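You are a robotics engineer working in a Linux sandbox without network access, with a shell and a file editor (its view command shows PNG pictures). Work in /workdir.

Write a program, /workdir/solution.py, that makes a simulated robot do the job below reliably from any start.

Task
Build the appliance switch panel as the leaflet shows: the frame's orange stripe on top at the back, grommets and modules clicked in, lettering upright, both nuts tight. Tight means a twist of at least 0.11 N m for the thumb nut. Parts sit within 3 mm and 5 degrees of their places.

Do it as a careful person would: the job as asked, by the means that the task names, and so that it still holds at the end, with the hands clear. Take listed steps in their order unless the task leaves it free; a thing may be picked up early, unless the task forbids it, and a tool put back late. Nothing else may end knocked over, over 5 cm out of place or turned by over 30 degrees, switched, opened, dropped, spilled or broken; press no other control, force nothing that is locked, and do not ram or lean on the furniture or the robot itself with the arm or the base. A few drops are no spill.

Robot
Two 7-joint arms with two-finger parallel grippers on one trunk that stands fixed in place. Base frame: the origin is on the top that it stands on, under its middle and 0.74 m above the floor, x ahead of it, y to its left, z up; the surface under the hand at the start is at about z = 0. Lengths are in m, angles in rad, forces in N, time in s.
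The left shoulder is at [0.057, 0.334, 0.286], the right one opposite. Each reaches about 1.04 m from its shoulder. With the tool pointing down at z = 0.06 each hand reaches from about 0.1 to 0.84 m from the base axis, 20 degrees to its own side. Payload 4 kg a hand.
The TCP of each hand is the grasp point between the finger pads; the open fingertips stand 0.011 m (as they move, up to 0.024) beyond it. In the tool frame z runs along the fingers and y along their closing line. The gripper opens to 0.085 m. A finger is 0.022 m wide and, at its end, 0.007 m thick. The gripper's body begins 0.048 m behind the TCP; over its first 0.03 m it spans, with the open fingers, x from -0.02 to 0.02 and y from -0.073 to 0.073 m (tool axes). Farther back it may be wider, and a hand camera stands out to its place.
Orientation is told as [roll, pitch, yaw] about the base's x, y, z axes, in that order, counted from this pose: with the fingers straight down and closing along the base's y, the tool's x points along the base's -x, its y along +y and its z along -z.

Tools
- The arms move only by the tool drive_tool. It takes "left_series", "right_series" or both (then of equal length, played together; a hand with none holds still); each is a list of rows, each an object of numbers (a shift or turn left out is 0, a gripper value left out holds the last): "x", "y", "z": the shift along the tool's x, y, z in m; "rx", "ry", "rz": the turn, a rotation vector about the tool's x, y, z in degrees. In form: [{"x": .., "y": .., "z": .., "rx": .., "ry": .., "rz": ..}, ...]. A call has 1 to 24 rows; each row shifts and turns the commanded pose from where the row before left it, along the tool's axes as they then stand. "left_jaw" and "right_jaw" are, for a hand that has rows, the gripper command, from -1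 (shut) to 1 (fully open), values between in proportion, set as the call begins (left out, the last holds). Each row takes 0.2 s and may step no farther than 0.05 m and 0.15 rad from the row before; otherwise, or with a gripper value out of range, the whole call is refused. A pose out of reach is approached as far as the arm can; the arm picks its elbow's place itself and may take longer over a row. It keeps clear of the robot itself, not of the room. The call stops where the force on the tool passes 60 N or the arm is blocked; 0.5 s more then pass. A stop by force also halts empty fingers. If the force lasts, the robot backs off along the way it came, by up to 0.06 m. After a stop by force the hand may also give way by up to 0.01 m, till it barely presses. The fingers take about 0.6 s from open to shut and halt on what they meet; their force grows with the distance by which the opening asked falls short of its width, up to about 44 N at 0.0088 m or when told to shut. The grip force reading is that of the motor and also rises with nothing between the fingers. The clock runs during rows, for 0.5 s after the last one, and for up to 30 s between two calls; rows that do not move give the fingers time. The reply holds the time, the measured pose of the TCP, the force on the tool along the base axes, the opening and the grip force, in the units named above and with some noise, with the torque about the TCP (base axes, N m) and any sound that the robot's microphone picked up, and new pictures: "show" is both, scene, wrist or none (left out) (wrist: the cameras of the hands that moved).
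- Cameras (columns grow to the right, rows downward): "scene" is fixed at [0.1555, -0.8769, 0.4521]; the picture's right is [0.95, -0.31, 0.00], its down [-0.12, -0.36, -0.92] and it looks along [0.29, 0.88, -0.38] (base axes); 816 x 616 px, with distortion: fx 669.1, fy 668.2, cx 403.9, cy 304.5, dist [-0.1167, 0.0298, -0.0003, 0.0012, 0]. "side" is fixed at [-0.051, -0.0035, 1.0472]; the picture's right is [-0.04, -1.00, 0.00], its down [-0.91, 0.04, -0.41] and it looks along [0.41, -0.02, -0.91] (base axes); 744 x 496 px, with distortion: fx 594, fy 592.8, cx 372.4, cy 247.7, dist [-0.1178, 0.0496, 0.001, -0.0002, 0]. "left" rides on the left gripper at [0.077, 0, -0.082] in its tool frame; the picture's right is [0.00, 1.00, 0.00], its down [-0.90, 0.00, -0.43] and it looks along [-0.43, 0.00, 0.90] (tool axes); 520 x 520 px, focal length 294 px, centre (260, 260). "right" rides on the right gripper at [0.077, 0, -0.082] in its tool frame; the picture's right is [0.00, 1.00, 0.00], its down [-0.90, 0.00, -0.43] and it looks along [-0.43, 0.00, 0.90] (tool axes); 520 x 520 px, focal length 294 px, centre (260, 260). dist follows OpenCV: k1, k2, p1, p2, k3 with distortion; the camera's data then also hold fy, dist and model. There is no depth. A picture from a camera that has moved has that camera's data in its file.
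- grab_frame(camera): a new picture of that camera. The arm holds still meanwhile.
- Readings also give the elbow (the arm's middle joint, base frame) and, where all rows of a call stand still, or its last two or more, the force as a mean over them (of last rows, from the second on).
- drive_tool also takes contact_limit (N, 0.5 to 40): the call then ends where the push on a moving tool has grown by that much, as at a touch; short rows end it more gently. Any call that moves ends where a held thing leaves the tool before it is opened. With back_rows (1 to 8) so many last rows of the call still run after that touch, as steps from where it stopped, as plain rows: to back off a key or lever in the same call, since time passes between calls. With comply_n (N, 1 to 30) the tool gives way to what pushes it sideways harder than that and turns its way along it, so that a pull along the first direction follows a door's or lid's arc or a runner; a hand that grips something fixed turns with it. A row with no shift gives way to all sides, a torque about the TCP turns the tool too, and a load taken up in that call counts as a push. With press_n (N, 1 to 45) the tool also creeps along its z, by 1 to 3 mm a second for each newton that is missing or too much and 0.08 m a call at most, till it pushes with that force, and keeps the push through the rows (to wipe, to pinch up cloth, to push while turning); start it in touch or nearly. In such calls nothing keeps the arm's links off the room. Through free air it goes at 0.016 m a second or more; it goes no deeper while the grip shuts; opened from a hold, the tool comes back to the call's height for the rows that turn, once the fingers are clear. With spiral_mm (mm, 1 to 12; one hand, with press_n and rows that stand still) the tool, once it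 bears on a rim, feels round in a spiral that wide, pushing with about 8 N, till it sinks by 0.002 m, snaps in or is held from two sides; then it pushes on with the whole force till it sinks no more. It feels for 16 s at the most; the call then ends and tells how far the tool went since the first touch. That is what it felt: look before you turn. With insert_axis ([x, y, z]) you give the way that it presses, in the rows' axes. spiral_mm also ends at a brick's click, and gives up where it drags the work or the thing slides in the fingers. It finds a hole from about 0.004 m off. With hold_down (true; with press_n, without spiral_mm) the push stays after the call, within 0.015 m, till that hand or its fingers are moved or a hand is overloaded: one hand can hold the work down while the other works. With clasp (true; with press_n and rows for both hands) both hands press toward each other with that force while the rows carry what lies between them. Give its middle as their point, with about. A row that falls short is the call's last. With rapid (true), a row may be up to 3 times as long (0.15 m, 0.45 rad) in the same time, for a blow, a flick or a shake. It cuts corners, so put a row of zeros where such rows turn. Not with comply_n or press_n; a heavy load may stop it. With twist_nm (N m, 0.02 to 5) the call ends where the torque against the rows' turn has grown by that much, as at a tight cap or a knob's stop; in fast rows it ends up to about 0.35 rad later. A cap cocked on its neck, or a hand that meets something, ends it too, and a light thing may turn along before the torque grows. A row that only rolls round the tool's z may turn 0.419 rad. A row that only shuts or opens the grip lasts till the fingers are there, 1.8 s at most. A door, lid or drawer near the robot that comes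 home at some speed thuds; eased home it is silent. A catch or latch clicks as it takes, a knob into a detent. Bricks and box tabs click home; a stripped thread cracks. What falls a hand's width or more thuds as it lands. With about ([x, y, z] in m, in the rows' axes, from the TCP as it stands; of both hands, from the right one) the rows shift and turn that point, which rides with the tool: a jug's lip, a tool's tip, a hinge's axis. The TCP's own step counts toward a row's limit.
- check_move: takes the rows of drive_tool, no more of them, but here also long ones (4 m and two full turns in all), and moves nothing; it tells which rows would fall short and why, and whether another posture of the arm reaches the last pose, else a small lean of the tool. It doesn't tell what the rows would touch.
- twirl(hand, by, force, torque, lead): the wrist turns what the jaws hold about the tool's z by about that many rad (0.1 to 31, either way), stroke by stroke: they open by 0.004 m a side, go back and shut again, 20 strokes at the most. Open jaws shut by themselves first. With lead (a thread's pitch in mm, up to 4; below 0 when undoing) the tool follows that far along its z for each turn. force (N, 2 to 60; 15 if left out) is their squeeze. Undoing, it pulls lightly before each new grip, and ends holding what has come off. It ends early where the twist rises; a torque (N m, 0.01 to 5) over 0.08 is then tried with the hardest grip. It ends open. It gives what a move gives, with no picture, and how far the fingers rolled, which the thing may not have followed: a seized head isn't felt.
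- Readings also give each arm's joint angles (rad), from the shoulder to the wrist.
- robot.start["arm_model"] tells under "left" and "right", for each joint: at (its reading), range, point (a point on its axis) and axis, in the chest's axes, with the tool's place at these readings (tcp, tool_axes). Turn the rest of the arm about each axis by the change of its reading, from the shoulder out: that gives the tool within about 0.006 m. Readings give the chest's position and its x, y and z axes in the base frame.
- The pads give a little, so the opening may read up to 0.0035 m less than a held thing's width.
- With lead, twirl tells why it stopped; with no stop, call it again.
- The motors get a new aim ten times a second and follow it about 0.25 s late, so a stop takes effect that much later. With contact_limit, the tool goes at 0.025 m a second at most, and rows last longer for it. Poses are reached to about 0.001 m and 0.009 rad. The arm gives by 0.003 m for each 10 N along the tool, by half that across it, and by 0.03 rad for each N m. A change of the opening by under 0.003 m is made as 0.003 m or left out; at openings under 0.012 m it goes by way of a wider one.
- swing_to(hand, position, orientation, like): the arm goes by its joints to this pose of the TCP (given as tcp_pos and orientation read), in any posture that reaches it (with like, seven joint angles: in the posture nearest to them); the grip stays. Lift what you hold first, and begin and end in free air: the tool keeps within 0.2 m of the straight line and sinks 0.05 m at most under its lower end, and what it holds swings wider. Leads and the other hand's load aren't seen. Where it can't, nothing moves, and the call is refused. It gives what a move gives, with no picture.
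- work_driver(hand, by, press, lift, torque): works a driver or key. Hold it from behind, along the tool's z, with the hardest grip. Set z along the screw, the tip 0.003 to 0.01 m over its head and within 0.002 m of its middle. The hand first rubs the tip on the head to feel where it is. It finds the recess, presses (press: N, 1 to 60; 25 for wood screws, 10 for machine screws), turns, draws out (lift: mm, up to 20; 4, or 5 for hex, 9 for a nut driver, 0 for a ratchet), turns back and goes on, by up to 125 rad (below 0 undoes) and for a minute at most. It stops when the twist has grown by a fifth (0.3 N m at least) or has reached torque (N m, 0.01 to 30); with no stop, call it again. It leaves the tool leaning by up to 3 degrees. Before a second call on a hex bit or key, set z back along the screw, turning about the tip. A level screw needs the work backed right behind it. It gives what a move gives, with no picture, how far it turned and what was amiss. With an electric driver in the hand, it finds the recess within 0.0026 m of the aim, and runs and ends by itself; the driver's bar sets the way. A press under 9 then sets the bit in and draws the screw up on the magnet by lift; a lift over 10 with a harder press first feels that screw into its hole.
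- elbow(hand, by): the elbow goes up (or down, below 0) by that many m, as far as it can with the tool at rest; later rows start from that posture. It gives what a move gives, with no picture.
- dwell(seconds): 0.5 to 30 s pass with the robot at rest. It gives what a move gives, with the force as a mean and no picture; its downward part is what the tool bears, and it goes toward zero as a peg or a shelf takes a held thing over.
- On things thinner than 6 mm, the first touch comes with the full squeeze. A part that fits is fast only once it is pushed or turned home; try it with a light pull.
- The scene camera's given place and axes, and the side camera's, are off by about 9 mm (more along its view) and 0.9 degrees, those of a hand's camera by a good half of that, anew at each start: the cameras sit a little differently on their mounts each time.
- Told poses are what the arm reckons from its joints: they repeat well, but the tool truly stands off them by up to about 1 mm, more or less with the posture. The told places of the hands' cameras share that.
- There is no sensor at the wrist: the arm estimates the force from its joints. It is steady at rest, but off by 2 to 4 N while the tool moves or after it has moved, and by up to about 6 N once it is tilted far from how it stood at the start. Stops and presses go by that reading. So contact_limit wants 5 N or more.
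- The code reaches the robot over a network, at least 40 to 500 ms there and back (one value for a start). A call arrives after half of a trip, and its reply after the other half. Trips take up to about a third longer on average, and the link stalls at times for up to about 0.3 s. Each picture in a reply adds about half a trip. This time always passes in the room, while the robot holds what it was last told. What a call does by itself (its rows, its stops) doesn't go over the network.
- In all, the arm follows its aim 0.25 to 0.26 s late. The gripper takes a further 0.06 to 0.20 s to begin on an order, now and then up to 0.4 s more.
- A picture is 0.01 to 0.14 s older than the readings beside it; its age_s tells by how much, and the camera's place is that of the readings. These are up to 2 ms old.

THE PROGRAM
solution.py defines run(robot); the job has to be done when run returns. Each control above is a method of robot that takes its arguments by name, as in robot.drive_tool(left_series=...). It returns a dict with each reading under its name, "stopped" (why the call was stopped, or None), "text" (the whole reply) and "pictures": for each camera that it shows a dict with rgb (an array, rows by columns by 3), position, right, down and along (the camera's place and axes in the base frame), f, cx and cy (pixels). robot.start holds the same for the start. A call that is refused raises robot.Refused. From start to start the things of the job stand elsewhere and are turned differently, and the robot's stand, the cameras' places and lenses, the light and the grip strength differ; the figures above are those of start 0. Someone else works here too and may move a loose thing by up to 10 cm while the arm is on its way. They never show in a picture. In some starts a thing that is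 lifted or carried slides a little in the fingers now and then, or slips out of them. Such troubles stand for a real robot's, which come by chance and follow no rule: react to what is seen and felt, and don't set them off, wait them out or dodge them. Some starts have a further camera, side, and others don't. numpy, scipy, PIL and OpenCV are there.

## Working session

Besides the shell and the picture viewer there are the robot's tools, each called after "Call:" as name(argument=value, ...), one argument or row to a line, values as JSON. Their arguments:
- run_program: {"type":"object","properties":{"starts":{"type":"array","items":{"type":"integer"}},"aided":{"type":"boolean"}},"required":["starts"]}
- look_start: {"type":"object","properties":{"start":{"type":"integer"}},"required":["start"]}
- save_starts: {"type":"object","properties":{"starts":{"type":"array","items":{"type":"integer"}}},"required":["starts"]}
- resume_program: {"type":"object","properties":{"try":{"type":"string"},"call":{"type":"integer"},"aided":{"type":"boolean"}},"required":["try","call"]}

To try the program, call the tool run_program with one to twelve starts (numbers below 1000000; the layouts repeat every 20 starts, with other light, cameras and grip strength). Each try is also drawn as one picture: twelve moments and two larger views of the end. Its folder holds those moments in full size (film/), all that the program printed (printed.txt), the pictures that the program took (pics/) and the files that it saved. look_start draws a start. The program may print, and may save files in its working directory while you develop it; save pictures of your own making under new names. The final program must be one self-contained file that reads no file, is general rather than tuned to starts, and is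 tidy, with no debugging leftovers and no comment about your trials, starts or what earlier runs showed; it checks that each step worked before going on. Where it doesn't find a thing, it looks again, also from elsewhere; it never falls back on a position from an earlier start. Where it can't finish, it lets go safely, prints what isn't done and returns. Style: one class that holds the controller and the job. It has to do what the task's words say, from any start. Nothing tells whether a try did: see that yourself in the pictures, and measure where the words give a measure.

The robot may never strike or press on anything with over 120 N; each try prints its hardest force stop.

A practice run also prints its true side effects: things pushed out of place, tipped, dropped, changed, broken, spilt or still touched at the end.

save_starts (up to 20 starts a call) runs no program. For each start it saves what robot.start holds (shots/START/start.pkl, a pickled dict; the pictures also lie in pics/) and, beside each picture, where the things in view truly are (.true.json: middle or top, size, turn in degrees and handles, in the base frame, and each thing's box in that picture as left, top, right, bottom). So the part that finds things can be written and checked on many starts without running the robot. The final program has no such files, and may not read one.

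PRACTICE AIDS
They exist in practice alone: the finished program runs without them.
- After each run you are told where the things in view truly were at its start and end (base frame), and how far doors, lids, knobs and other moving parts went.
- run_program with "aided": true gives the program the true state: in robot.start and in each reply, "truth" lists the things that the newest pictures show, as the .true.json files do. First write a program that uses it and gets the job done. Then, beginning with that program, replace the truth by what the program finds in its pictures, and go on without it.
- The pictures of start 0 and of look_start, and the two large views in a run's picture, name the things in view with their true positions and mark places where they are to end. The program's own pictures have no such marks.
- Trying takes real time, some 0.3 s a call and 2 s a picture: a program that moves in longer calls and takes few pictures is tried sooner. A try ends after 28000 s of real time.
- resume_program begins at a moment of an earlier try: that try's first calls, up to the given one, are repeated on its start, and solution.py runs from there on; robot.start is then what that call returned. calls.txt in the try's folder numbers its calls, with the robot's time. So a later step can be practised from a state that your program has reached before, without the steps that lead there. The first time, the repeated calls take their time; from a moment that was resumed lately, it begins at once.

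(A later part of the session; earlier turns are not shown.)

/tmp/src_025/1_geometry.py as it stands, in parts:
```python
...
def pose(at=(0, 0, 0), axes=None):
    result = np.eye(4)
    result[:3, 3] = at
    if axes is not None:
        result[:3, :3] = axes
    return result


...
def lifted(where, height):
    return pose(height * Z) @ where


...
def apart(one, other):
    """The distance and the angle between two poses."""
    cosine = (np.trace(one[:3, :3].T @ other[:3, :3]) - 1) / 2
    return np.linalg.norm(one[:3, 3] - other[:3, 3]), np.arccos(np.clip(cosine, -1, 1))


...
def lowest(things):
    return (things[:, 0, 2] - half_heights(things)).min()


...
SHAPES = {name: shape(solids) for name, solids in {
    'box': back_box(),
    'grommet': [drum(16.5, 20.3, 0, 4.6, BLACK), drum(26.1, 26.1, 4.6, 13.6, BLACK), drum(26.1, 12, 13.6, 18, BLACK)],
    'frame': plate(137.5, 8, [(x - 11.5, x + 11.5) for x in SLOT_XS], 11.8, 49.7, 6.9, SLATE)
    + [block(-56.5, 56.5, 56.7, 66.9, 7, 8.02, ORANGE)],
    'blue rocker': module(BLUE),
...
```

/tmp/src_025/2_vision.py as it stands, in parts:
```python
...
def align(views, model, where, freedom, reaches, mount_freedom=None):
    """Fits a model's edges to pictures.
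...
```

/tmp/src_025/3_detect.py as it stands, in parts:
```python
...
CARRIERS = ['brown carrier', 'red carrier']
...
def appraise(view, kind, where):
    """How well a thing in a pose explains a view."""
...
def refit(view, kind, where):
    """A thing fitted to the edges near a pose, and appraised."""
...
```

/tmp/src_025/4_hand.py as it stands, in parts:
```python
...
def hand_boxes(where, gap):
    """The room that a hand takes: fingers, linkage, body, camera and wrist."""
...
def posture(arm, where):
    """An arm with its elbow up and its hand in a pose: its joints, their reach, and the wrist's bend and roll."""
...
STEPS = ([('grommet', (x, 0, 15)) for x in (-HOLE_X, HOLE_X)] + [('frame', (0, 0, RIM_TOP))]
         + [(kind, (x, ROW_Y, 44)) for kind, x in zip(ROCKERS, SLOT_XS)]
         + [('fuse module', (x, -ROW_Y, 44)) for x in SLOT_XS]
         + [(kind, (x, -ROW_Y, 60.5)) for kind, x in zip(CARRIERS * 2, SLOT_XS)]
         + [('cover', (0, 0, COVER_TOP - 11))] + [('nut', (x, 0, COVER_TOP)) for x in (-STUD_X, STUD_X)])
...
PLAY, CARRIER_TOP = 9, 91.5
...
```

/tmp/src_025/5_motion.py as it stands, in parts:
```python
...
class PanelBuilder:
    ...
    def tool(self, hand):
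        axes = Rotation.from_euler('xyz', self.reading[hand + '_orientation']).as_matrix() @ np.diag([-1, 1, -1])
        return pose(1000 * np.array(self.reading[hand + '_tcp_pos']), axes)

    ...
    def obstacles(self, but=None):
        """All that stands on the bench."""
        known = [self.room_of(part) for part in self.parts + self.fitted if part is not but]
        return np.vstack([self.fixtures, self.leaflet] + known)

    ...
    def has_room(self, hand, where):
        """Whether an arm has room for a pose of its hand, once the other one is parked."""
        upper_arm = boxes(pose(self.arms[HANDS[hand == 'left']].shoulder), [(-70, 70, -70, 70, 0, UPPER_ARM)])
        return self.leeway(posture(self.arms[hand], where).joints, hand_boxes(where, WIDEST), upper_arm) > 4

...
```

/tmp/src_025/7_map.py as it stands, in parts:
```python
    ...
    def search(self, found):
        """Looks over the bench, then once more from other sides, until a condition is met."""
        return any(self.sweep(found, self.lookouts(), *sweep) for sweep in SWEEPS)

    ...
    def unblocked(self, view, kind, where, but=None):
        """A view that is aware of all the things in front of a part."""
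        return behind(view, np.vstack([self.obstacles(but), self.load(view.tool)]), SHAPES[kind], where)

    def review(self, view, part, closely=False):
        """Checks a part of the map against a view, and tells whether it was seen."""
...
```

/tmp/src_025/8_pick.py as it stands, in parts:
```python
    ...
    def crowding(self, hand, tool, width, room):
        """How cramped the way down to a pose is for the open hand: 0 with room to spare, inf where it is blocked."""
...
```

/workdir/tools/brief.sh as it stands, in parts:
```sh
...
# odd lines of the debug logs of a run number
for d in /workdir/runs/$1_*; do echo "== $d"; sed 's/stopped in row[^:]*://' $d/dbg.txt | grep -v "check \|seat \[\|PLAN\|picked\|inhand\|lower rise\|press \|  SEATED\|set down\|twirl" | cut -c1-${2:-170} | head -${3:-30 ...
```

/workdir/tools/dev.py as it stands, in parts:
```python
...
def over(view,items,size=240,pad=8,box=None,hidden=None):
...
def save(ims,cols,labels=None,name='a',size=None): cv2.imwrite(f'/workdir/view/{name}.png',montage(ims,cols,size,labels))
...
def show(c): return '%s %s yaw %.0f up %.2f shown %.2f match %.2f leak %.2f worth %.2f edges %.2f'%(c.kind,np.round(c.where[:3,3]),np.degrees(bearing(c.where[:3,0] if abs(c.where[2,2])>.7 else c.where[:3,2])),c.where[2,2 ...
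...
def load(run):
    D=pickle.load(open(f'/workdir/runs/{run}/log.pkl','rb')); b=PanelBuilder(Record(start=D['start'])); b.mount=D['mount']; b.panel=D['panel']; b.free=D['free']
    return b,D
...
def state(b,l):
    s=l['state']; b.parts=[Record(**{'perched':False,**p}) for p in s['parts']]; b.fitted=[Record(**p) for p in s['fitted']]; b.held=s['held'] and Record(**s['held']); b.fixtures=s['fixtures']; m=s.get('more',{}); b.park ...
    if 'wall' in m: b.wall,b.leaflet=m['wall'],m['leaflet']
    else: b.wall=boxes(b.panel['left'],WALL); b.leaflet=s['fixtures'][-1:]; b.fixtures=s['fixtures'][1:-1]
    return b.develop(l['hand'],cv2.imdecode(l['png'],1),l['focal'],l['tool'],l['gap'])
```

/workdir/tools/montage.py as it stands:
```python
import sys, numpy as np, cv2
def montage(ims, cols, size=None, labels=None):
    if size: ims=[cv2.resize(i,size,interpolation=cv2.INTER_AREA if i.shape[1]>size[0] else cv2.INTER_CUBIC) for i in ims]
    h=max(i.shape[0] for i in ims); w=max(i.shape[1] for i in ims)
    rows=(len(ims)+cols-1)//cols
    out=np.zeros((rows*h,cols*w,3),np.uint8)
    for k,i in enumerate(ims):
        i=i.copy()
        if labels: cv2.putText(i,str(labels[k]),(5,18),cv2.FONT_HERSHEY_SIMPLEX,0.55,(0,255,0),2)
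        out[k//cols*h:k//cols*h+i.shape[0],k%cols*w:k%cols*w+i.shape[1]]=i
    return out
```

```bash
cd /workdir; for d in runs/025_*; do echo "== $d"; grep -B3 -A1 "pushed home" $d/dbg.txt | grep -v "^--\|pushed home\|seat \[\|inhand" | sed 's/stopped in row[^:]*://; s/the force on the tool changed.*//' | cut -c1-75 | awk '{printf "%s |", $0; if ($0 ~ /SEATED|PLAN/) print ""}' | sed 's/  */ /g' ; done | cut -c1-220
```

```text
== runs/025_start13
1143 lower rise -0.4 [-0.2 0.6] |1144 press {} rise -0.5 [0.2 0.6] None |1152 press {} rise -1.1 [ 0.3 -0.3] None |1156 SEATED [0.2 0.1 0.7] [-0.1 -0.4 -0. ] e0.82 #78 |
1192 lower rise -0.6 [-0.7 0.2] None |1194 press {} rise -0.6 [-0.5 0.1] None |1202 press {} rise -1.4 [ 0.8 -0.6] None |1205 SEATED [0.2 0.7 0.7] [-0.3 0.6 0.2] e0.65 #81 |
1297 lower rise -0.4 [-0.6 0.1] None |1299 press {} rise -0.4 [-0.6 0.2] None |1306 press {} rise -0.7 [0.2 0.6] None |1310 SEATED [0.3 0.4 1.7] [-0.3 1.9 -0.1] e0.84 #88 |
1390 lower rise 0.5 [0.7 0.5] |1392 press {} rise 0.4 [0.8 0. ] None |1400 press {} rise -1.4 [ 0.2 -0.2] None |1404 SEATED [-0. -0.4 1.4] [ 0.6 1.6 -0.2] e0.84 #94 |
== runs/025_start15
 784 press {'spiral_mm': 3} rise -0.2 [ 0.1 -0.3] it sank and bears aga | 786 press {} rise -0.3 [ 0.2 -0.2] None | 794 press {} rise -0.6 [0.2 0.3] None | 797 SEATED [-0.5 -0.2 0.6] [-0. -0.8 -0.1] e0.48 #55 |
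 838 lower rise 15.8 [-0.3 0.8] | 839 press {} rise -1.2 [0.4 0. ] None | 847 press {} rise -1.1 [ 0.2 -0.7] None | 850 SEATED [0.5 0.3 1.5] [ 0.1 0.3 -0.3] e0.66 #58 |
 881 lower rise 16.0 [ 0.1 -0. ] | 883 press {} rise -1.1 [-0.1 0.4] None | 890 press {} rise -1.0 [0.7 0.2] None | 894 SEATED [-0.4 0.6 1.5] [-0.2 0.3 0.2] e0.67 #61 |
 940 lower rise 0.3 [-0.5 -0.3] None | 942 press {} rise 0.1 [-0.4 0.2] None | 950 press {} rise -0.7 [-0. 0.9] None | 953 SEATED [ 0.6 -0.5 0.6] [ 0.2 -0.9 0.2] e0.67 #64 |
== runs/025_start16
 924 lower rise 16.1 [-0.2 -0.5] | 926 press {} rise -1.3 [-0.1 0.1] None | 934 press {} rise -1.2 [-0.1 0.1] None | 937 SEATED [0.5 0.3 1.2] [-0.5 0.8 -0.3] e0.53 #59 |
 962 lower rise -0.3 [ 0.3 -0.1] None | 964 press {} rise -0.4 [0.3 0.2] None | 972 press {} rise -1.0 [0.2 0.5] None | 975 SEATED [-0.1 0. 1.2] [-0.1 1.3 -0.3] e0.62 #62 |
 998 lower rise -0.6 [ 0.5 -0.1] None |1000 press {} rise -0.7 [0.6 0.3] None |1008 press {} rise -1.0 [0.1 0.4] None |1011 SEATED [-0.9 0.1 1. ] [-0.1 -0.6 -0.3] e0.51 #65 |
1038 lower rise 0.2 [-0.1 0.1] None |1040 press {} rise 0.0 [0.2 0.2] None |1048 press {} rise -1.2 [0. 1.] None |1051 SEATED [ 0. -0.2 0.8] [ 0.1 0.9 -0.1] e0.76 #68 |
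== runs/025_start17
 991 lower rise 16.2 [0.4 0.5] | 993 press {} rise -1.0 [ 0.2 -0.2] None |1001 press {} rise -1.1 [-0.1 -0.4] None |1004 SEATED [ 0.1 -0.1 0.1] [0.1 0.5 0.1] e0.52 #65 |
1038 lower rise -0.1 [-0.3 0.7] None |1040 press {} rise -0.1 [0. 0.6] None |1048 press {} rise -0.8 [ 0.3 -0.7] None |1051 NOT SEATED [0.1 0.2 4.2] [0.1 1.4 0.1] e0.58 #68 |
== runs/025_start18
 724 lower rise 0.2 [-0.1 -0.1] | 726 press {} rise 0.1 [ 0.1 -0.4] None | 733 press {} rise -0.4 [-0.5 -0.4] None | 736 SEATED [-0.5 0.2 2.3] [-0.2 -1.5 -0. ] e0.71 #49 |
 805 press {'spiral_mm': 3} rise 0.2 [-1.4 0.9] None | 807 press {} rise 0.1 [-1.3 0.8] None | 815 press {} rise 0.2 [-0.5 -0.1] None | 818 SEATED [-0.1 0.5 1.1] [-0.2 0.9 0.4] e0.59 #53 |
 851 lower rise -0.2 [-0.5 -0.1] None | 853 press {} rise -0.4 [-0.3 0.4] None | 860 press {} rise -0.0 [0.2 0.6] None | 864 SEATED [-0.2 0.4 1.4] [-0.4 0. -0.3] e0.52 #57 |
 914 press {} rise 0.0 [0.2 0.3] None | 921 stop in push_home | 922 press {} rise 0.2 [-0.1 0.4] None | 926 SEATED [ 0.2 -0.4 1.3] [ 0. 0.6 -0.6] e0.78 #62 |
== runs/025_start19
1170 press {} rise 13.6 [ 0.2 -1. ] None |1172 press {} rise -3.9 [ 0.4 -0.4] None |1179 press {} rise -0.6 [0.4 0.8] None |1182 SEATED [-0.1 -0. -0.3] [-0.1 -0.3 -0.2] e0.69 #88 |
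1321 lower rise -0.1 [0.5 0.2] |1323 press {} rise -0.3 [0.4 0.7] None |1330 press {} rise -0.5 [-0.1 0.3] None |1333 SEATED [-0.3 0.1 2.4] [-0.1 0.7 0.2] e0.64 #101 |
1489 lower rise 0.7 [-0.3 -0.1] |1491 press {} rise 0.6 [-0.3 -0.3] None |1498 press {} rise -0.6 [-0.4 -0.2] None |1501 SEATED [0. 0.4 1.5] [-0.2 -0.8 -0.1] e0.64 #116 |
1617 lower rise 0.5 [-0.1 -0. ] None |1619 press {} rise 0.4 [ 0. -0.3] None |1626 press {} rise -0.4 [-0.1 -0.5] None |1629 SEATED [ 0.1 -0.4 -0.1] [ 0.1 -0.6 0.1] e0.76 #123 |
== runs/025_start2
1175 lower rise -0.0 [0.1 0.1] None |1177 press {} rise -0.1 [0.1 0.4] None |1185 press {} rise -0.8 [-0.1 0.7] None |1188 SEATED [-0.1 -0. 1.1] [0.1 1. 0.2] e0.80 #67 |
1224 lower rise -0.5 [0.3 0.5] None |1226 press {} rise -0.7 [ 0.3 -0. ] None |1234 press {} rise -0.7 [ 0.2 -0.4] None |1236 SEATED [-0. -0. 1.4] [-0.1 -0.6 0. ] e0.46 #70 |
1336 press {'spiral_mm': 3} rise -0.4 [-0.4 -0.2] it sank and bears aga |1338 press {} rise -0.4 [-0.3 -0.3] None |1345 press {} rise -0.7 [ 0.7 -0.3] None |1349 SEATED [-0.1 -0.1 1.1] [-0. 0.2 -0. ] e0.53 #80 |
1408 lower rise 0.2 [-0.3 -0.5] |1410 press {} rise 0.0 [-0.2 -1.4] None |1418 press {} rise -0.7 [ 0.2 -0.3] None |1420 SEATED [ 0.1 0.3 -0.2] [-0.1 -0.1 -0.3] e0.53 #85 |
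== runs/025_start20
 830 lower rise 16.3 [-0.7 -0.3] | 832 press {} rise -0.9 [0.1 0.5] None | 839 press {} rise -1.6 [0.2 0.5] None | 841 SEATED [ 0.5 -0.1 1.2] [-0.1 1.3 -0.2] e0.74 #60 |
 879 lower rise -1.1 [ 0. -0.5] None | 881 press {} rise -1.2 [ 0. -0.5] None | 887 press {} rise -2.3 [-0.4 -0.4] None | 890 SEATED [ 0.3 -0.1 0.5] [ 0.1 1.1 -0.2] e0.58 #63 |
 933 lower rise -0.2 [-0.1 0.2] None | 935 press {} rise -0.4 [0.1 0.6] None | 942 press {} rise -1.3 [ 0.7 -0.5] None | 944 SEATED [0.5 0.1 1.3] [0.1 1.6 0.2] e0.84 #67 |
 969 lower rise 0.4 [-0.2 -0.1] None | 970 press {} rise 0.3 [-0. 0.2] None | 977 press {} rise -1.3 [-0.3 -0.3] None | 980 SEATED [0. 0.2 1.6] [-0. 0.6 0.2] e0.78 #70 |
== runs/025_start21
 889 lower rise 0.2 [-0.2 0.1] None | 891 press {} rise 0.1 [-0.1 -0.1] None | 899 press {} rise -0.7 [ 0.3 -0.1] None | 903 SEATED [-0.3 0.2 0.1] [-0.1 0.6 -0.2] e0.70 #52 |
 948 lower rise 0.4 [0.1 0.1] None | 950 press {} rise 0.3 [ 0.3 -0.1] None | 958 press {} rise -0.6 [ 0.1 -0.7] None | 962 SEATED [-0.9 -0.2 2.8] [ 0.3 1. -0. ] e0.64 #56 |
 996 lower rise 0.5 [-0.4 -0.5] None | 998 press {} rise 0.4 [-0.1 -0.5] None |1007 press {} rise -0.7 [-0.4 -0.9] None |1011 SEATED [-0.4 0.4 0.4] [-0. 0.5 0.3] e0.64 #59 |
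1047 lower rise -0.0 [-0.3 -0.1] None |1049 press {} rise -0.0 [-0.2 -0.2] None |1057 press {} rise -0.7 [ 0.5 -0.2] None |1061 SEATED [0.4 0.9 1.8] [-0.1 1.6 0.7] e0.80 #63 |
== runs/025_start23
 875 lower rise -1.0 [0.2 0. ] None | 877 press {} rise -1.1 [ 0.4 -0.1] None | 884 press {} rise -0.8 [-0.5 -0. ] None | 887 SEATED [-0.3 0.3 0.8] [-0.1 -0.3 0.1] e0.70 #61 |
 907 lower rise -0.2 [0.2 0.2] None | 909 press {} rise -0.3 [0.3 0.1] None | 916 press {} rise -0.9 [ 0.3 -0.7] None | 920 NOT SEATED [-0.3 0.1 3.6] [-0.1 1.1 -0.3] e0.59 #64 |
1068 lower rise -0.1 [ 0.1 -0.4] None |1070 press {} rise -0.1 [-0. -0.5] None |1078 press {} rise -0.8 [ 0.2 -0.2] None |1080 SEATED [-0.7 -0.3 0.4] [ 0.2 -1.1 -0.2] e0.74 #77 |
1111 lower rise -0.7 [0.8 0.4] None |1113 press {} rise -0.8 [0.8 0.2] None |1120 press {} rise -0.7 [-0.2 -0.6] None |1123 SEATED [-0.4 -0.7 0.9] [ 0.1 -0. -0.5] e0.68 #80 |
1173 lower rise 0.0 [-0.4 0.6] None |1174 press {} rise 0.0 [-0.3 0.4] None |1182 press {} rise -0.5 [ 0.3 -0. ] None |1184 SEATED [0.4 0.6 0.9] [-0.3 1.5 0.1] e0.78 #85 |
== runs/025_start5
1066 press {'spiral_mm': 3} rise -1.9 [ 0. -0.4] it sank and bears aga |1068 press {} rise -1.9 [ 0.1 -0.4] None |1075 press {} rise -0.1 [0.4 0.1] None |1078 SEATED [-0.1 -0.1 -0.2] [-0.1 0.3 -0.5] e0.49 #68 |
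1123 lower rise 0.6 [-0.2 0. ] None |1125 press {} rise 0.5 [-0.1 -0.4] None |1132 press {} rise -0.3 [-0.5 -0.7] None |1135 SEATED [-0.3 -0. 2. ] [-0. 1.2 -0.2] e0.71 #71 |
1163 lower rise 16.2 [-0.1 0.1] |1165 press {} rise -0.8 [ 0.2 -0.2] None |1172 press {} rise -0.4 [-0.4 0.1] None |1175 SEATED [0.2 0.1 1.9] [-0.2 1.4 -0.2] e0.65 #74 |
1205 lower rise 0.4 [-0.3 0.3] |1207 press {} rise 0.3 [-0.2 -0.1] None |1214 press {} rise -0.2 [-0.3 0. ] None |1217 SEATED [ 0.1 -0.1 0.2] [ 0.3 -0.4 0.2] e0.84 #77 |
== runs/025_start9
 334 press {} rise -2.2 [-0.7 0.2] None | 336 press {} rise -2.2 [-0.7 0.1] None | 344 press {} rise -8.9 [-0.5 -0.3] snap None | 346 PLAN frame frame@[ 447 -295]^1.0 right direct cost 0.7 lean 1 |
1056 lower rise -0.1 [-0.1 0.4] None |1058 press {} rise -0.2 [0.1 0.5] None |1065 press {} rise -0.9 [0.1 0.5] None |1068 SEATED [-0.2 0.1 1.4] [-0.1 0.7 0. ] e0.54 #65 |
1154 press {'spiral_mm': 3} rise -0.9 [-3.2 1.8] it sank and bears aga |1156 press {} rise -1.1 [-2.9 1.4] None |1164 press {} rise -1.4 [ 0.5 -1. ] None |1167 SEATED [-0.7 -0.4 2.7] [ 0.2 0.1 -0.1] e0.55 #69 |
1230 press {'spiral_mm': 3} rise -1.7 [-0.6 3.3] it sank and bears aga |1232 press {} rise -1.8 [-0.3 2.8] None |1240 press {} rise -1.5 [-0.2 -0.4] None |1242 NOT SEATED [-0.5 1.7 2.6] [-0.9 0.5 0.1] e0.61 #75 |
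```

```bash
cd /workdir; export OMP_NUM_THREADS=1; cat >> tools/dev.py <<'E'
E
sed -n 50,80p tools/dev.py; grep -n "PLAN frame" -A3 runs/025_start2/dbg.txt | cut -c1-150 | head -30; grep -n "PLAN fuse\|Trying\|picked\|set down" runs/025_start19/dbg.txt | cut -c1-130 | sed -n 12,70p
```

```text
def bgr(v): return np.ascontiguousarray(v.rgb[...,::-1].astype('u1'))
def state(b,l):
    s=l['state']; b.parts=[Record(**{'perched':False,**p}) for p in s['parts']]; b.fitted=[Record(**p) for p in s['fitted']]; b.held=s['held'] and Record(**s['held']); b.fixtures=s['fixtures']; m=s.get('more',{}); b.parked=m.get('parked',set()); b.rests=m.get('rests',[])
    if 'wall' in m: b.wall,b.leaflet=m['wall'],m['leaflet']
    else: b.wall=boxes(b.panel['left'],WALL); b.leaflet=s['fixtures'][-1:]; b.fixtures=s['fixtures'][1:-1]
    return b.develop(l['hand'],cv2.imdecode(l['png'],1),l['focal'],l['tool'],l['gap'])
13: 190 PLAN frame frame@[ 223 -242]^1.0 left direct cost 0.0 lean 1
14-Trying again, since the frame was not where it had been seen.
15- 224   recovered frame [ 253.7 -239.5    0. ] 0 ['frame@[ 224 -238]^1.0 z13']
16: 224 PLAN frame frame@[ 224 -238]^1.0 left direct cost 0.7 lean 0
17-Trying again, since the frame was not where it had been seen.
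18- 275   recovered frame [ 254.6 -234.9    0. ] 0 ['frame@[ 224 -238]^1.0 z14']
19: 275 PLAN frame frame@[ 224 -238]^1.0 left direct cost 2.7 lean 8
20-Trying again, since the frame was not where it had been seen.
21- 328   recovered frame [ 196.3 -240.6    0. ] 0 ['frame@[ 224 -238]^1.0 z14']
22: 328 PLAN frame frame@[ 224 -238]^1.0 right direct cost 3.3 lean 9
23- 343   picked gap 55.2 fit moved 0.3 #22
24- 347   inhand [0.  0.  0.2] [-0.3 -0.1 -0.2] e0.69 #23
25- 347   seat [-0.1 -0.1  0.1] [0. 0. 0.]
51: 536 PLAN fuse module fuse module@[266 282]^0.1 left STAGE cost 11.0 lean 30
52: 550   picked gap 42.1 stand moved 0.9 #37
54: 565   set down fuse module@[465 335]^1.0
55: 565 PLAN fuse module fuse module@[465 335]^1.0 left direct cost 0.0 lean 0
56: 578   picked gap 34.0 fit moved 0.2 #39
61: 597 PLAN fuse module fuse module@[148 261]^0.1 left STAGE cost 11.7 lean 30
62: 609   picked gap 42.1 stand moved 0.6 #41
64: 622   set down fuse module@[430 300]^1.0
65: 622 PLAN fuse module fuse module@[430 300]^1.0 left direct cost 0.0 lean 0
66: 634   picked gap 34.0 fit moved 0.8 #43
71: 653 PLAN fuse module fuse module@[315 424]^0.1 left STAGE cost 17.3 lean 20
72: 666   picked gap 42.1 stand moved 0.6 #45
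74: 677   set down fuse module@[412 224]^0.1
75: 677 PLAN fuse module fuse module@[412 224]^0.1 right STAGE cost 10.0 lean 30
76: 704   picked gap 42.1 stand moved 1.0 #47
78: 718   set down fuse module@[325 230]^1.0
79: 718 PLAN fuse module fuse module@[325 230]^1.0 right direct cost 0.0 lean 0
80: 731   picked gap 34.0 fit moved 10.0 #49
85: 749 PLAN fuse module fuse module@[245 197]^0.1 right STAGE cost 16.7 lean 0
86: 765   picked gap 42.1 stand moved 1.3 #51
88: 775   set down fuse module@[308 195]^0.1
89: 775 PLAN fuse module fuse module@[308 195]^0.1 right STAGE cost 9.3 lean 20
90:Trying again, since the fuse module looked different from close by.
91: 784 PLAN fuse module fuse module@[307 196]^0.1 right STAGE cost 16.7 lean 0
92: 796   picked gap 42.1 stand moved 0.5 #54
94: 807   set down fuse module@[308 195]^0.1
95: 807 PLAN fuse module fuse module@[308 195]^0.1 right STAGE cost 9.3 lean 20
96:Trying again, since the fuse module looked different from close by.
97: 811 PLAN fuse module fuse module@[307 195]^0.1 right STAGE cost 16.7 lean 0
98: 822   picked gap 42.1 stand moved 0.3 #57
100: 833   set down fuse module@[308 195]^0.1
101: 833 PLAN fuse module fuse module@[308 195]^0.1 right STAGE cost 9.3 lean 20
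102:Trying again, since the fuse module was not where it had been seen.
104: 841 PLAN fuse module fuse module@[308 195]^0.1 right STAGE cost 16.7 lean 0
105: 850   picked gap 42.1 stand moved 0.3 #60
107: 860   set down fuse module@[308 195]^0.1
108: 860 PLAN fuse module fuse module@[308 195]^0.1 right STAGE cost 16.7 lean 0
109: 870   picked gap 42.1 stand moved 1.2 #62
111: 880   set down fuse module@[308 195]^0.1
112: 880 PLAN fuse module fuse module@[308 195]^0.1 right STAGE cost 16.7 lean 0
113: 892   picked gap 42.1 stand moved 0.5 #64
115: 901   set down fuse module@[308 195]^0.1
116: 901 PLAN fuse module fuse module@[308 195]^0.1 right STAGE cost 16.7 lean 0
117: 913   picked gap 42.1 stand moved 0.3 #66
119: 923   set down fuse module@[308 195]^0.1
120: 923 PLAN fuse module fuse module@[308 195]^0.1 right STAGE cost 16.7 lean 0
121: 934   picked gap 42.1 stand moved 0.3 #68
123: 944   set down fuse module@[308 195]^0.1
124: 944 PLAN fuse module fuse module@[308 195]^0.1 right STAGE cost 16.7 lean 0
125: 956   picked gap 42.1 stand moved 0.6 #70
127: 966   set down fuse module@[308 195]^0.1
128: 966 PLAN fuse module fuse module@[308 195]^0.1 right STAGE cost 16.7 lean 0
129: 977   picked gap 42.1 stand moved 0.9 #72
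131: 988   set down fuse module@[308 195]^0.1
132: 988 PLAN fuse module fuse module@[308 195]^0.1 right STAGE cost 16.7 lean 0
133: 999   picked gap 42.1 stand moved 1.0 #74
135:1009   set down fuse module@[308 195]^0.1
136:1009 PLAN fuse module fuse module@[308 195]^0.1 right STAGE cost 16.7 lean 0
137:Trying again, since the fuse module was not where it had been seen.
```

```bash
cd /workdir; export OMP_NUM_THREADS=1; cat > /tmp/picks.py <<'E'
exec(open('/workdir/tools/dev.py').read())
# all pick photos whose target was not confirmed
import re
ims=[];labs=[]
for run in sys.argv[1:]:
    b,D=load(run); L=D['log']
    txt=open(f'/workdir/runs/{run}/dbg.txt').read().split('\n')
    ok={int(x) for x in re.findall(r'picked.*#(\d+)','\n'.join(txt))}
    plans=[(float(t.split()[0]),t) for t in txt if ' PLAN ' in t]
    for n,l in enumerate(L):
        if l['tag']=='pick' and n not in ok:
            pl=[t for tt,t in plans if tt<=l['t']][-1]
            xy=np.array(re.search(r'@\[(.*?)\]',pl).group(1).split(),float)
            v=state(b,l); part=min(b.parts,key=lambda p:np.linalg.norm(p.where[:2,3]-xy))
            u=b.unblocked(v,part.kind,part.where,part)
            e=appraise(u,part.kind,part.where); fo=refit(u,part.kind,part.where)
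            print(run,n,pl[10:90]); print('    exp',show(e)); print('    fit',show(fo),'merit %.2f'%fo.merit,fo.sound)
            ims.append(over(v,[(part.kind,fo.where)],300,40)); labs.append('%s #%d'%(run[4:],n))
save(ims,5,labs)
E
python3 /tmp/picks.py 025_start2 025_start19 025_start13 025_start20 025_start23
```

```text
025_start2 16 frame frame@[ 223 -242]^1.0 left direct cost 0.0 lean 1
    exp frame [ 223. -242.   11.] yaw -85 up 1.00 shown 1.00 match 0.86 leak 0.18 worth 0.64 edges 0.21
    fit frame [ 224. -240.   12.] yaw -85 up 1.00 shown 1.00 match 0.88 leak 0.17 worth 0.67 edges 0.42 merit 0.34 False
025_start2 18 frame frame@[ 224 -238]^1.0 left direct cost 0.7 lean 0
    exp frame [ 224. -238.   13.] yaw -85 up 1.00 shown 0.99 match 0.87 leak 0.15 worth 0.60 edges 0.43
    fit frame [ 224. -238.   13.] yaw -85 up 1.00 shown 0.99 match 0.87 leak 0.16 worth 0.60 edges 0.53 merit 0.45 False
025_start2 20 frame frame@[ 224 -238]^1.0 left direct cost 2.7 lean 8
    exp frame [ 224. -238.   14.] yaw -85 up 1.00 shown 1.00 match 0.91 leak 0.16 worth 0.75 edges 0.39
    fit frame [ 223. -238.   12.] yaw -85 up 1.00 shown 1.00 match 0.94 leak 0.17 worth 0.80 edges 0.52 merit 0.44 False
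025_start2 71 brown carrier brown carrier@[375  99]^1.0 left direct cost 19.2 lean 0
    exp brown carrier [375.  99.   0.] yaw 36 up 1.00 shown 1.00 match 0.81 leak 0.25 worth 0.59 edges 0.47
    fit brown carrier [376.  99.  -0.] yaw 36 up 1.00 shown 1.00 match 0.81 leak 0.24 worth 0.59 edges 0.55 merit 0.43 False
025_start19 53 fuse module fuse module@[308 195]^0.1 right STAGE cost 9.3 lean 20
    exp fuse module [308. 195.  11.] yaw 180 up 0.07 shown 1.00 match 0.96 leak 0.23 worth 1.19 edges 0.40
    fit fuse module [307. 196.  11.] yaw 180 up 0.08 shown 1.00 match 0.97 leak 0.18 worth 1.20 edges 0.58 merit 0.49 True
025_start19 56 fuse module fuse module@[308 195]^0.1 right STAGE cost 9.3 lean 20
    exp fuse module [308. 195.  11.] yaw 180 up 0.07 shown 1.00 match 0.97 leak 0.19 worth 1.22 edges 0.58
    fit fuse module [307. 195.  11.] yaw 179 up 0.08 shown 1.00 match 0.97 leak 0.19 worth 1.21 edges 0.62 merit 0.53 True
025_start19 59 fuse module fuse module@[308 195]^0.1 right STAGE cost 9.3 lean 20
    exp fuse module [308. 195.  11.] yaw 180 up 0.07 shown 1.00 match 0.96 leak 0.19 worth 1.20 edges 0.39
    fit fuse module [308. 195.  11.] yaw -180 up 0.08 shown 1.00 match 0.97 leak 0.20 worth 1.21 edges 0.57 merit 0.47 False
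025_start19 76 fuse module fuse module@[308 195]^0.1 right STAGE cost 16.7 lean 0
    exp fuse module [308. 195.  11.] yaw 180 up 0.07 shown 1.00 match 0.99 leak 0.12 worth 1.22 edges 0.24
    fit fuse module [308. 196.  11.] yaw 180 up 0.07 shown 1.00 match 0.99 leak 0.10 worth 1.24 edges 0.45 merit 0.40 False
025_start19 96 red carrier red carrier@[290 195]^1.0 right direct cost 0.0 lean 0
    exp red carrier [290. 195.   0.] yaw 100 up 1.00 shown 1.00 match 0.35 leak 0.09 worth -0.35 edges 0.12
    fit red carrier [291. 195.  -0.] yaw 104 up 1.00 shown 1.00 match 0.35 leak 0.09 worth -0.34 edges 0.17 merit -0.02 False
025_start19 102 brown carrier brown carrier@[ 96 -26]^1.0 right direct cost 2.3 lean 1
    exp brown carrier [ 96. -26.  -0.] yaw 120 up 1.00 shown 1.00 match 0.72 leak 0.08 worth 0.41 edges 0.27
    fit brown carrier [ 96. -26.  -0.] yaw 120 up 1.00 shown 1.00 match 0.74 leak 0.08 worth 0.44 edges 0.52 merit 0.48 False
025_start13 82 brown carrier brown carrier@[110 178]^1.0 right direct cost 0.7 lean 1
    exp brown carrier [110. 178.  -0.] yaw 123 up 1.00 shown 1.00 match 0.63 leak 0.37 worth 0.20 edges 0.16
    fit brown carrier [111. 181.  -0.] yaw 131 up 1.00 shown 1.00 match 0.77 leak 0.13 worth 0.47 edges 0.39 merit 0.33 False
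025_start20 19 grommet grommet@[ 326 -228]^1.0 left direct cost 0.0 lean 1
    exp grommet [ 326. -228.    0.] yaw 1 up 1.00 shown 1.00 match 0.95 leak 0.12 worth 1.63 edges 0.31
    fit grommet [ 327. -228.    0.] yaw 1 up 1.00 shown 1.00 match 0.97 leak 0.06 worth 1.73 edges 0.93 merit 0.90 True
025_start20 20 grommet grommet@[ 327 -228]^1.0 left direct cost 0.0 lean 1
    exp grommet [ 327. -228.    0.] yaw 1 up 1.00 shown 1.00 match 0.02 leak 0.00 worth -2.04 edges 0.06
    fit grommet [ 327. -228.    0.] yaw 1 up 1.00 shown 1.00 match 0.02 leak 0.00 worth -2.05 edges 0.06 merit -0.25 False
025_start23 72 red carrier red carrier@[535 335]^1.0 left direct cost 0.0 lean 0
    exp red carrier [535. 335.   0.] yaw 80 up 1.00 shown 1.00 match 0.74 leak 0.28 worth 0.44 edges 0.29
    fit red carrier [535. 335.  -0.] yaw 76 up 1.00 shown 1.00 match 0.75 leak 0.28 worth 0.46 edges 0.36 merit 0.22 False
```

View /workdir/view/a.png

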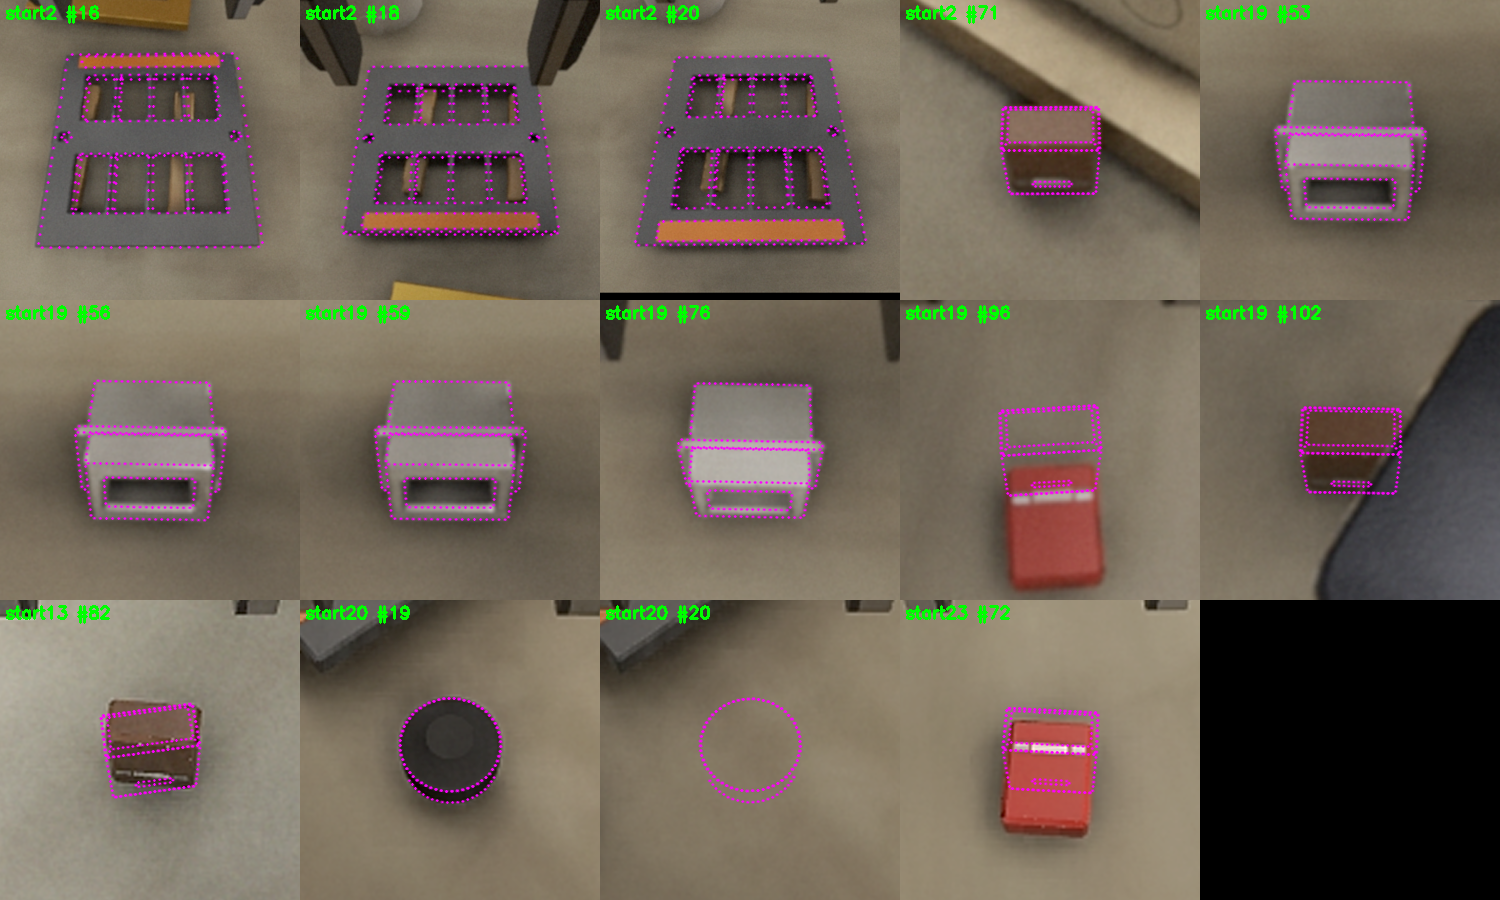

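```bash
cd /workdir; export OMP_NUM_THREADS=1; sed -n '/^11[3-9][0-9]\|^12[0-9][0-9]/p' runs/025_start19/dbg.txt | cut -c1-150 | sed 's/stopped in row.*//' ; echo; sed -n '/^11[0-9][0-9]\|^12[0-4][0-9]/p' runs/025_start9/dbg.txt | grep -v swing | cut -c1-150| sed 's/stopped in row.*//'; cat > /tmp/t.py <<'E'
exec(open('/workdir/tools/dev.py').read())
b,D=load('025_start19'); l=D['log'][53]; v=state(b,l)
part=min(b.parts,key=lambda p:np.linalg.norm(p.where[:2,3]-(308,195)))
def top():
    for pl in sorted(b.plans(part,None,False),key=lambda p:p.cost+p.ahead)[:5]:
        print(pl.hand,pl.aim,'%.1f %d'%(pl.cost,pl.ahead),pl.tool[:3,3],pl.tool[:3,2],b.crowding(pl.hand,pl.tool,pl.width,b.obstacles(part)),'low %.2f'%lowest(hand_boxes(pl.tool,pl.width+PLAY)),b.has_room(pl.hand,pl.tool),b.has_room(pl.hand,lifted(pl.tool,75)), posture(b.arms[pl.hand],pl.tool).reach)
top(); print(b.review(v,part,True)); print(part.where); top()
E
python3 /tmp/t.py
```

```text
1130   press {} rise 0.4 [ 0.5 -0.4] snap None
1134 PLAN brown carrier brown carrier@[113 133]^1.0 right direct cost 0.0 lean 1
1146   picked gap 23.9 fit moved 0.4 #84
1149   inhand [-0.3 -0.1 -0.4] [0.  1.2 0. ] e0.49 #85
1149   seat [-1.  -0.7 -0. ] [-0. -0.  0.]
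1156   lower rise 17.2 [ 0.7 -1. ]  
1159   inhand [-1.7 -0.2 -3. ] [ 0.1 -1.4  0.1] e0.58 #86
1162   inhand [0.1 0.1 0.1] [ 0.  -0.3 -0. ] e0.56 #87
1162   seat [ 0.9 -0.9 -0. ] [-0.   0.   0.2]
1169   lower rise 13.8 [-0.  -1.2]  
1170   press {} rise 13.6 [ 0.2 -1. ]  None
1172   press {} rise -3.9 [ 0.4 -0.4]  None
1179   press {} rise -0.6 [0.4 0.8]  None
1180   pushed home 
1182   SEATED [-0.1 -0.  -0.3] [-0.1 -0.3 -0.2] e0.69 #88
1182 PLAN red carrier red carrier@[455 163]^1.0 right direct cost 0.3 lean 1
1196   picked gap 23.9 fit moved 1.1 #89
1201   inhand [-3.2 -0.3 -2.9] [-0.2 -0.8  0. ] e0.58 #90
1204   inhand [ 0.4 -0.1  0.1] [-0.  -0.7  0. ] e0.51 #91
1204   seat [-0.8 -0.9 -0. ] [-0.   0.   0.1]
1211   lower rise 15.8 [ 0.3 -0.1]  
1213   press {} rise 15.4 [ 0.3 -0.1]  None
1214   press {} rise 14.6 [ 0.2 -0.4]  None
1217   inhand [-0.4 -0.   0. ] [0.  0.4 0. ] e0.58 #92
1217   seat [-0.5 -0.8 -0. ] [-0.   0.   0.1]
1224   lower rise 15.3 [ 0.6 -0. ]  
1226   press {} rise 14.9 [ 0.7 -0.3]  None
1228   press {} rise 14.5 [ 0.7 -0.7]  None
1230   inhand [-0.   0.   0.1] [-0.   0.1  0. ] e0.63 #93
1230   seat [-0.4 -0.9 -0. ] [-0.   0.   0.2]
1237   lower rise 14.7 [ 0.7 -0.6]  
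1239   press {} rise 14.6 [ 0.9 -0.4]  None
1241   press {} rise 14.2 [ 0.8 -0.9]  None
1244   inhand [0.1 0.  0. ] [ 0.1 -0.3  0. ] e0.59 #94
1244   seat [-1.4 -1.  -0. ] [-0.  -0.   0.1]
1251   lower rise 15.2 [ 0.2 -0.7]  
1253   press {} rise 14.9 [ 0.3 -1. ]  None
1255   press {} rise 14.6 [ 0.5 -1.4]  None
1259   inhand [-16.5   0.6   0.2] [ 0.6 19.8  0.3] e0.62 #95
1266   set down red carrier@[290 195]^1.0
1266 PLAN red carrier red carrier@[290 195]^1.0 right direct cost 0.0 lean 0
1270 PLAN red carrier red carrier@[ 50 209]^1.0 right STAGE cost 8.4 lean 20
1270   no route right [ 44.9 205.8 109. ] [ 0.3  0.2 -0.9] [ 1.2  0.8  0.2  1.3 -0.1  1.1  0.7]
1270 PLAN red carrier red carrier@[ 50 209]^1.0 right STAGE cost 8.9 lean 20
1285   picked gap 12.0 stand moved 0.4 #97
1289   inhand [ 0.   1.9 -1.3] [-0.4 -0.1 -0. ] e0.74 #98
1296   set down red carrier@[395 195]^1.0
1296 PLAN red carrier red carrier@[395 195]^1.0 right direct cost 0.0 lean 0

1113   picked gap 24.1 fit moved 1.3 #66
1127   inhand [-0.9  0.2  0.4] [ 0.1 -0.8 -0. ] e0.78 #67
1127   seat [ 0.5  0.2 -0. ] [-0.  -0.   0.3]
1135   lower rise 16.7 [-0.1 -0. ]  
1138   inhand [-0.   0.2  0.1] [0.1 0.  0.1] e0.78 #68
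1138   seat [ 0.6  0.2 -0. ] [-0.  -0.   0.2]
1145   lower rise 16.5 [0.2 0.6]  
1154   stop in press 
1154   press {'spiral_mm': 3} rise -0.9 [-3.2  1.8]  
1156   press {} rise -1.1 [-2.9  1.4]  None
1164   press {} rise -1.4 [ 0.5 -1. ]  None
1164   pushed home 
1167   SEATED [-0.7 -0.4  2.7] [ 0.2  0.1 -0.1] e0.55 #69
1167 PLAN brown carrier brown carrier@[215  33]^1.0 left STAGE cost 40.8 lean 0
1181   picked gap 12.3 stand moved 3.4 #70
1184   inhand [-0.2  2.1 -1.9] [ 1.   0.7 -0.1] e0.72 #71
1192   set down brown carrier@[360  90]^1.0
1192 PLAN brown carrier brown carrier@[360  90]^1.0 left direct cost 0.0 lean 0
1203   picked gap 24.1 fit moved 2.0 #72
1206   inhand [-1.   0.3  0. ] [0.1 0.  0. ] e0.64 #73
1206   seat [-0.8 -0.6 -0. ] [-0.   0.   0.1]
1214   lower rise 16.3 [-0.7  0.4]  
1217   inhand [-0.1  0.1 -0.1] [ 0.  -0.1  0. ] e0.64 #74
1217   seat [ 0.3 -0.7 -0. ] [-0.  0.  0.]
1224   lower rise 18.4 [0.4 0.5]  
1230   stop in press 
1230   press {'spiral_mm': 3} rise -1.7 [-0.6  3.3]  
1232   press {} rise -1.8 [-0.3  2.8]  None
1240   press {} rise -1.5 [-0.2 -0.4]  None
1241   pushed home 
1242   NOT SEATED [-0.5  1.7  2.6] [-0.9  0.5  0.1] e0.61 #75
right stand 7.3 0 [280.25 195.    27.31] [ 0.34  0.   -0.94] 0.0 low 3.86 True True 538.260339568202
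right stand 7.5 0 [277.12 195.    27.4 ] [ 0.5   0.   -0.87] inf low 3.76 False False 528.94121666612
right stand 7.7 0 [273.67 195.    26.72] [ 0.64 -0.   -0.76] inf low 3.61 True False 525.721930344295
right stand 8.8 0 [267.93 195.    23.86] [ 0.84 -0.   -0.54] inf low 3.28 True False 536.1524693869184
right stand 7.0 9 [285.67 195.    27.86] [ 0.  0. -1.] 0.0 low 6.92 True True 573.8235460138891
True
[[ -0.08  -0.01  -1.   307.27]
 [ -0.    -1.     0.01 195.95]
 [ -1.     0.     0.08  10.79]
 [  0.     0.     0.     1.  ]]
right stand 7.3 0 [279.93 196.18  27.28] [ 0.34 -0.   -0.94] inf low 3.76 False False 540.6823738432863
right stand 7.5 0 [276.81 196.2   27.37] [ 0.5  -0.01 -0.87] inf low 3.66 False False 531.7586567246841
right stand 7.7 0 [273.37 196.23  26.69] [ 0.64 -0.01 -0.76] inf low 3.51 True False 528.8751405652409
right stand 8.8 0 [267.66 196.26  23.83] [ 0.84 -0.01 -0.54] inf low 3.18 True False 539.6100058305187
right stand 7.0 9 [285.34 196.14  27.87] [-0. -0. -1.] 0.0 low 6.86 True True 575.3267215653816
```

```bash
cd /workdir; export OMP_NUM_THREADS=1; cat > /tmp/t.py <<'E'
exec(open('/workdir/tools/dev.py').read())
pos=[];neg=[]
for run in sorted(glob.glob('/workdir/runs/025_*')):
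    b,D=load(os.path.basename(run))
    for n,l in enumerate(D['log']):
        if l['tag']!='seen_in_seat': continue
        v=state(b,l); kind,at=STEPS[len(b.fitted)]
        if kind not in CARRIERS: continue
        for out,dx in ((pos,0),(neg,26)):
            if at[0]+dx>40: continue
            seat=b.panel[l['hand']]@pose(np.add(at,(dx,0,0))); u=b.unblocked(v,kind,seat)
            w=align([u],SHAPES[kind],seat,np.diag([0.01,0.01,0.02,1,1,0.3]),(4,3,2,1.5,1,1)); a=appraise(u,kind,w)
            out.append((apart(w,seat)[0],apart(w,seat)[1],a.edges,a.match,a.shown))
for name,o in (('pos',pos),('neg',neg)):
    o=np.array(o); print(name,len(o)); print(np.percentile(o,[0,5,25,50,75,95,100],axis=0))
E
python3 /tmp/t.py; grep -h "SEATED" runs/025_*/dbg.txt | wc -l;  for d in runs/025_*; do grep -A1 -B8 "SEATED" $d/dbg.txt | awk '/PLAN/{k=$3} /SEATED/{print k, $0}' ; done | grep -v "^red\|^brown" | cut -c1-100 | awk '{print}' | head -70
```

```text
pos 46
[[0.16 0.   0.48 0.64 0.68]
 [0.32 0.   0.49 0.67 0.7 ]
 [0.71 0.   0.54 0.75 0.72]
 [1.09 0.01 0.67 0.82 0.73]
 [1.34 0.01 0.75 0.87 0.73]
 [1.61 0.01 0.8  0.94 0.74]
 [2.07 0.01 0.84 0.96 0.75]]
neg 36
[[0.21 0.   0.3  0.01 0.66]
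 [0.38 0.   0.4  0.01 0.67]
 [0.91 0.   0.48 0.01 0.68]
 [1.12 0.   0.52 0.01 0.7 ]
 [1.43 0.01 0.55 0.04 0.78]
 [2.16 0.01 0.62 0.05 0.82]
 [2.46 0.02 0.69 0.06 0.84]]
88
frame  272   SEATED [ 0.5  0.1 -0.6] [0.1 0.  0.1] e0.69 #22
blue 1156   SEATED [0.2 0.1 0.7] [-0.1 -0.4 -0. ] e0.82 #78
cover 1431   SEATED [-0.9  0.1 -0.2] [-0.4 -0.1  0.5] e0.90 #97
nut 1683   SEATED [-0.6  0.1  0.5] [-0.  -0.3 -0.1] e0.89 #100
nut 1929   SEATED [ 0.4 -0.7  0.2] [0.1 0.2 0.1] e0.73 #103
frame  304   SEATED [ 0.7 -1.1 -0.2] [0.7 0.2 0.1] e0.66 #23
blue  797   SEATED [-0.5 -0.2  0.6] [-0.  -0.8 -0.1] e0.48 #55
cover  982   SEATED [-0.7  0.1 -1.2] [-0.2  0.1  0.1] e0.83 #67
nut 1220   SEATED [-0.7  0.1 -0.2] [ 0.2 -0.5 -0.1] e0.81 #70
nut 1478   SEATED [-0.3  0.1 -0.3] [ 0.4 -0.4  0. ] e0.70 #73
frame  289   SEATED [-0.7  0.  -0.7] [ 0.1  0.1 -0. ] e0.63 #23
blue  937   SEATED [0.5 0.3 1.2] [-0.5  0.8 -0.3] e0.53 #59
cover 1082   SEATED [-1.1  0.1 -0.2] [ 0.2 -0.5  0.2] e0.85 #71
nut 1314   SEATED [ 0.3 -0.1 -1.3] [ 0.2 -0.2 -0. ] e0.87 #74
nut 1588   SEATED [ 0.1 -0.2 -0.3] [-0.1  0.2  0. ] e0.67 #77
frame  296   SEATED [ 0.3 -0.5 -1.2] [ 0.4 -0.   0.3] e0.57 #24
frame  238   SEATED [-0.4 -0.4 -0.3] [0.5 0.3 0.4] e0.57 #19
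cover  951   SEATED [-0.3  0.8 -0.2] [ 0.4 -0.1  0.2] e0.87 #65
nut 1207   SEATED [0.6 0.2 0.4] [ 0.2  0.7 -0. ] e0.67 #69
nut 1451   SEATED [-0.6 -0.1 -0.2] [ 0.4 -0.4  0. ] e0.72 #72
frame  355   SEATED [-0.3 -0.2 -0.7] [-0.1 -0.  -0.1] e0.70 #24
blue 1182   SEATED [-0.1 -0.  -0.3] [-0.1 -0.3 -0.2] e0.69 #88
cover 1669   SEATED [-0.4  0.4 -1.5] [0.2 0.2 0.2] e0.88 #126
nut 1896   SEATED [-0.3  0.1 -1.2] [ 0.5 -0.5  0. ] e0.77 #129
nut 2146   SEATED [-0.4  0.5 -0.5] [-1.   0.2 -0. ] e0.51 #132
frame  360   SEATED [-0.2  0.1 -0.8] [ 0.2 -0.  -0. ] e0.70 #24
cover 1452   SEATED [-0.9  0.7 -1. ] [0.2 0.3 0. ] e0.77 #88
nut 1704   SEATED [-0.2  0.2 -1.4] [ 0.  -0.5  0. ] e0.75 #91
nut 1952   SEATED [ 0.6  0.1 -1.2] [-0.5  0.2  0. ] e0.55 #96
frame  302   SEATED [ 0.2 -0.4 -1.2] [ 0.5 -0.1  0. ] e0.67 #25
cover 1002   SEATED [-1.1 -0.1 -0.9] [-0.1  0.1  0.1] e0.94 #73
nut 1226   SEATED [-0.2 -0.3  0.6] [ 0.5 -0.3 -0. ] e0.79 #76
nut 1463   SEATED [ 0.2 -0.1 -0.2] [ 0.2 -0.1 -0. ] e0.64 #79
frame  346   SEATED [ 0.4  0.6 -0.6] [-0.1 -0.1  0.1] e0.73 #23
cover 1100   SEATED [ 0.3 -0.1 -0.5] [ 0.2 -0.2 -0.4] e0.86 #66
nut 1361   SEATED [ 0.   0.3 -0.9] [-0.2  0.1  0. ] e0.83 #69
nut 1637   SEATED [-0.1  0.4  0.1] [0.5 0.3 0. ] e0.53 #73
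frame  285   SEATED [-0.1 -0.3 -0.6] [-0. -0.  0.] e0.72 #24
cover 1221   SEATED [-0.1  0.4 -1.4] [-0.   0.2 -0. ] e0.90 #88
nut 1464   SEATED [-0.1  0.4 -0.8] [-0.1  0.3  0. ] e0.54 #91
nut 1707   SEATED [ 0.2  0.1 -0.5] [-0.1  0.1  0. ] e0.50 #94
frame  382   SEATED [ 0.4 -0.3 -0.9] [ 0.  -0.1 -0. ] e0.74 #26
blue 1078   SEATED [-0.1 -0.1 -0.2] [-0.1  0.3 -0.5] e0.49 #68
cover 1254   SEATED [-0.5  0.4 -1.1] [ 0.2  0.2 -0. ] e0.89 #80
nut 1506   SEATED [ 0.7 -0.1  0.7] [0.2 0.  0. ] e0.80 #84
nut 1746   SEATED [ 0.2 -0.5 -0.1] [ 0.2 -0.1  0. ] e0.82 #87
frame  396   SEATED [-0.1  0.3 -1. ] [ 0.4 -0.1 -0.1] e0.64 #24
```

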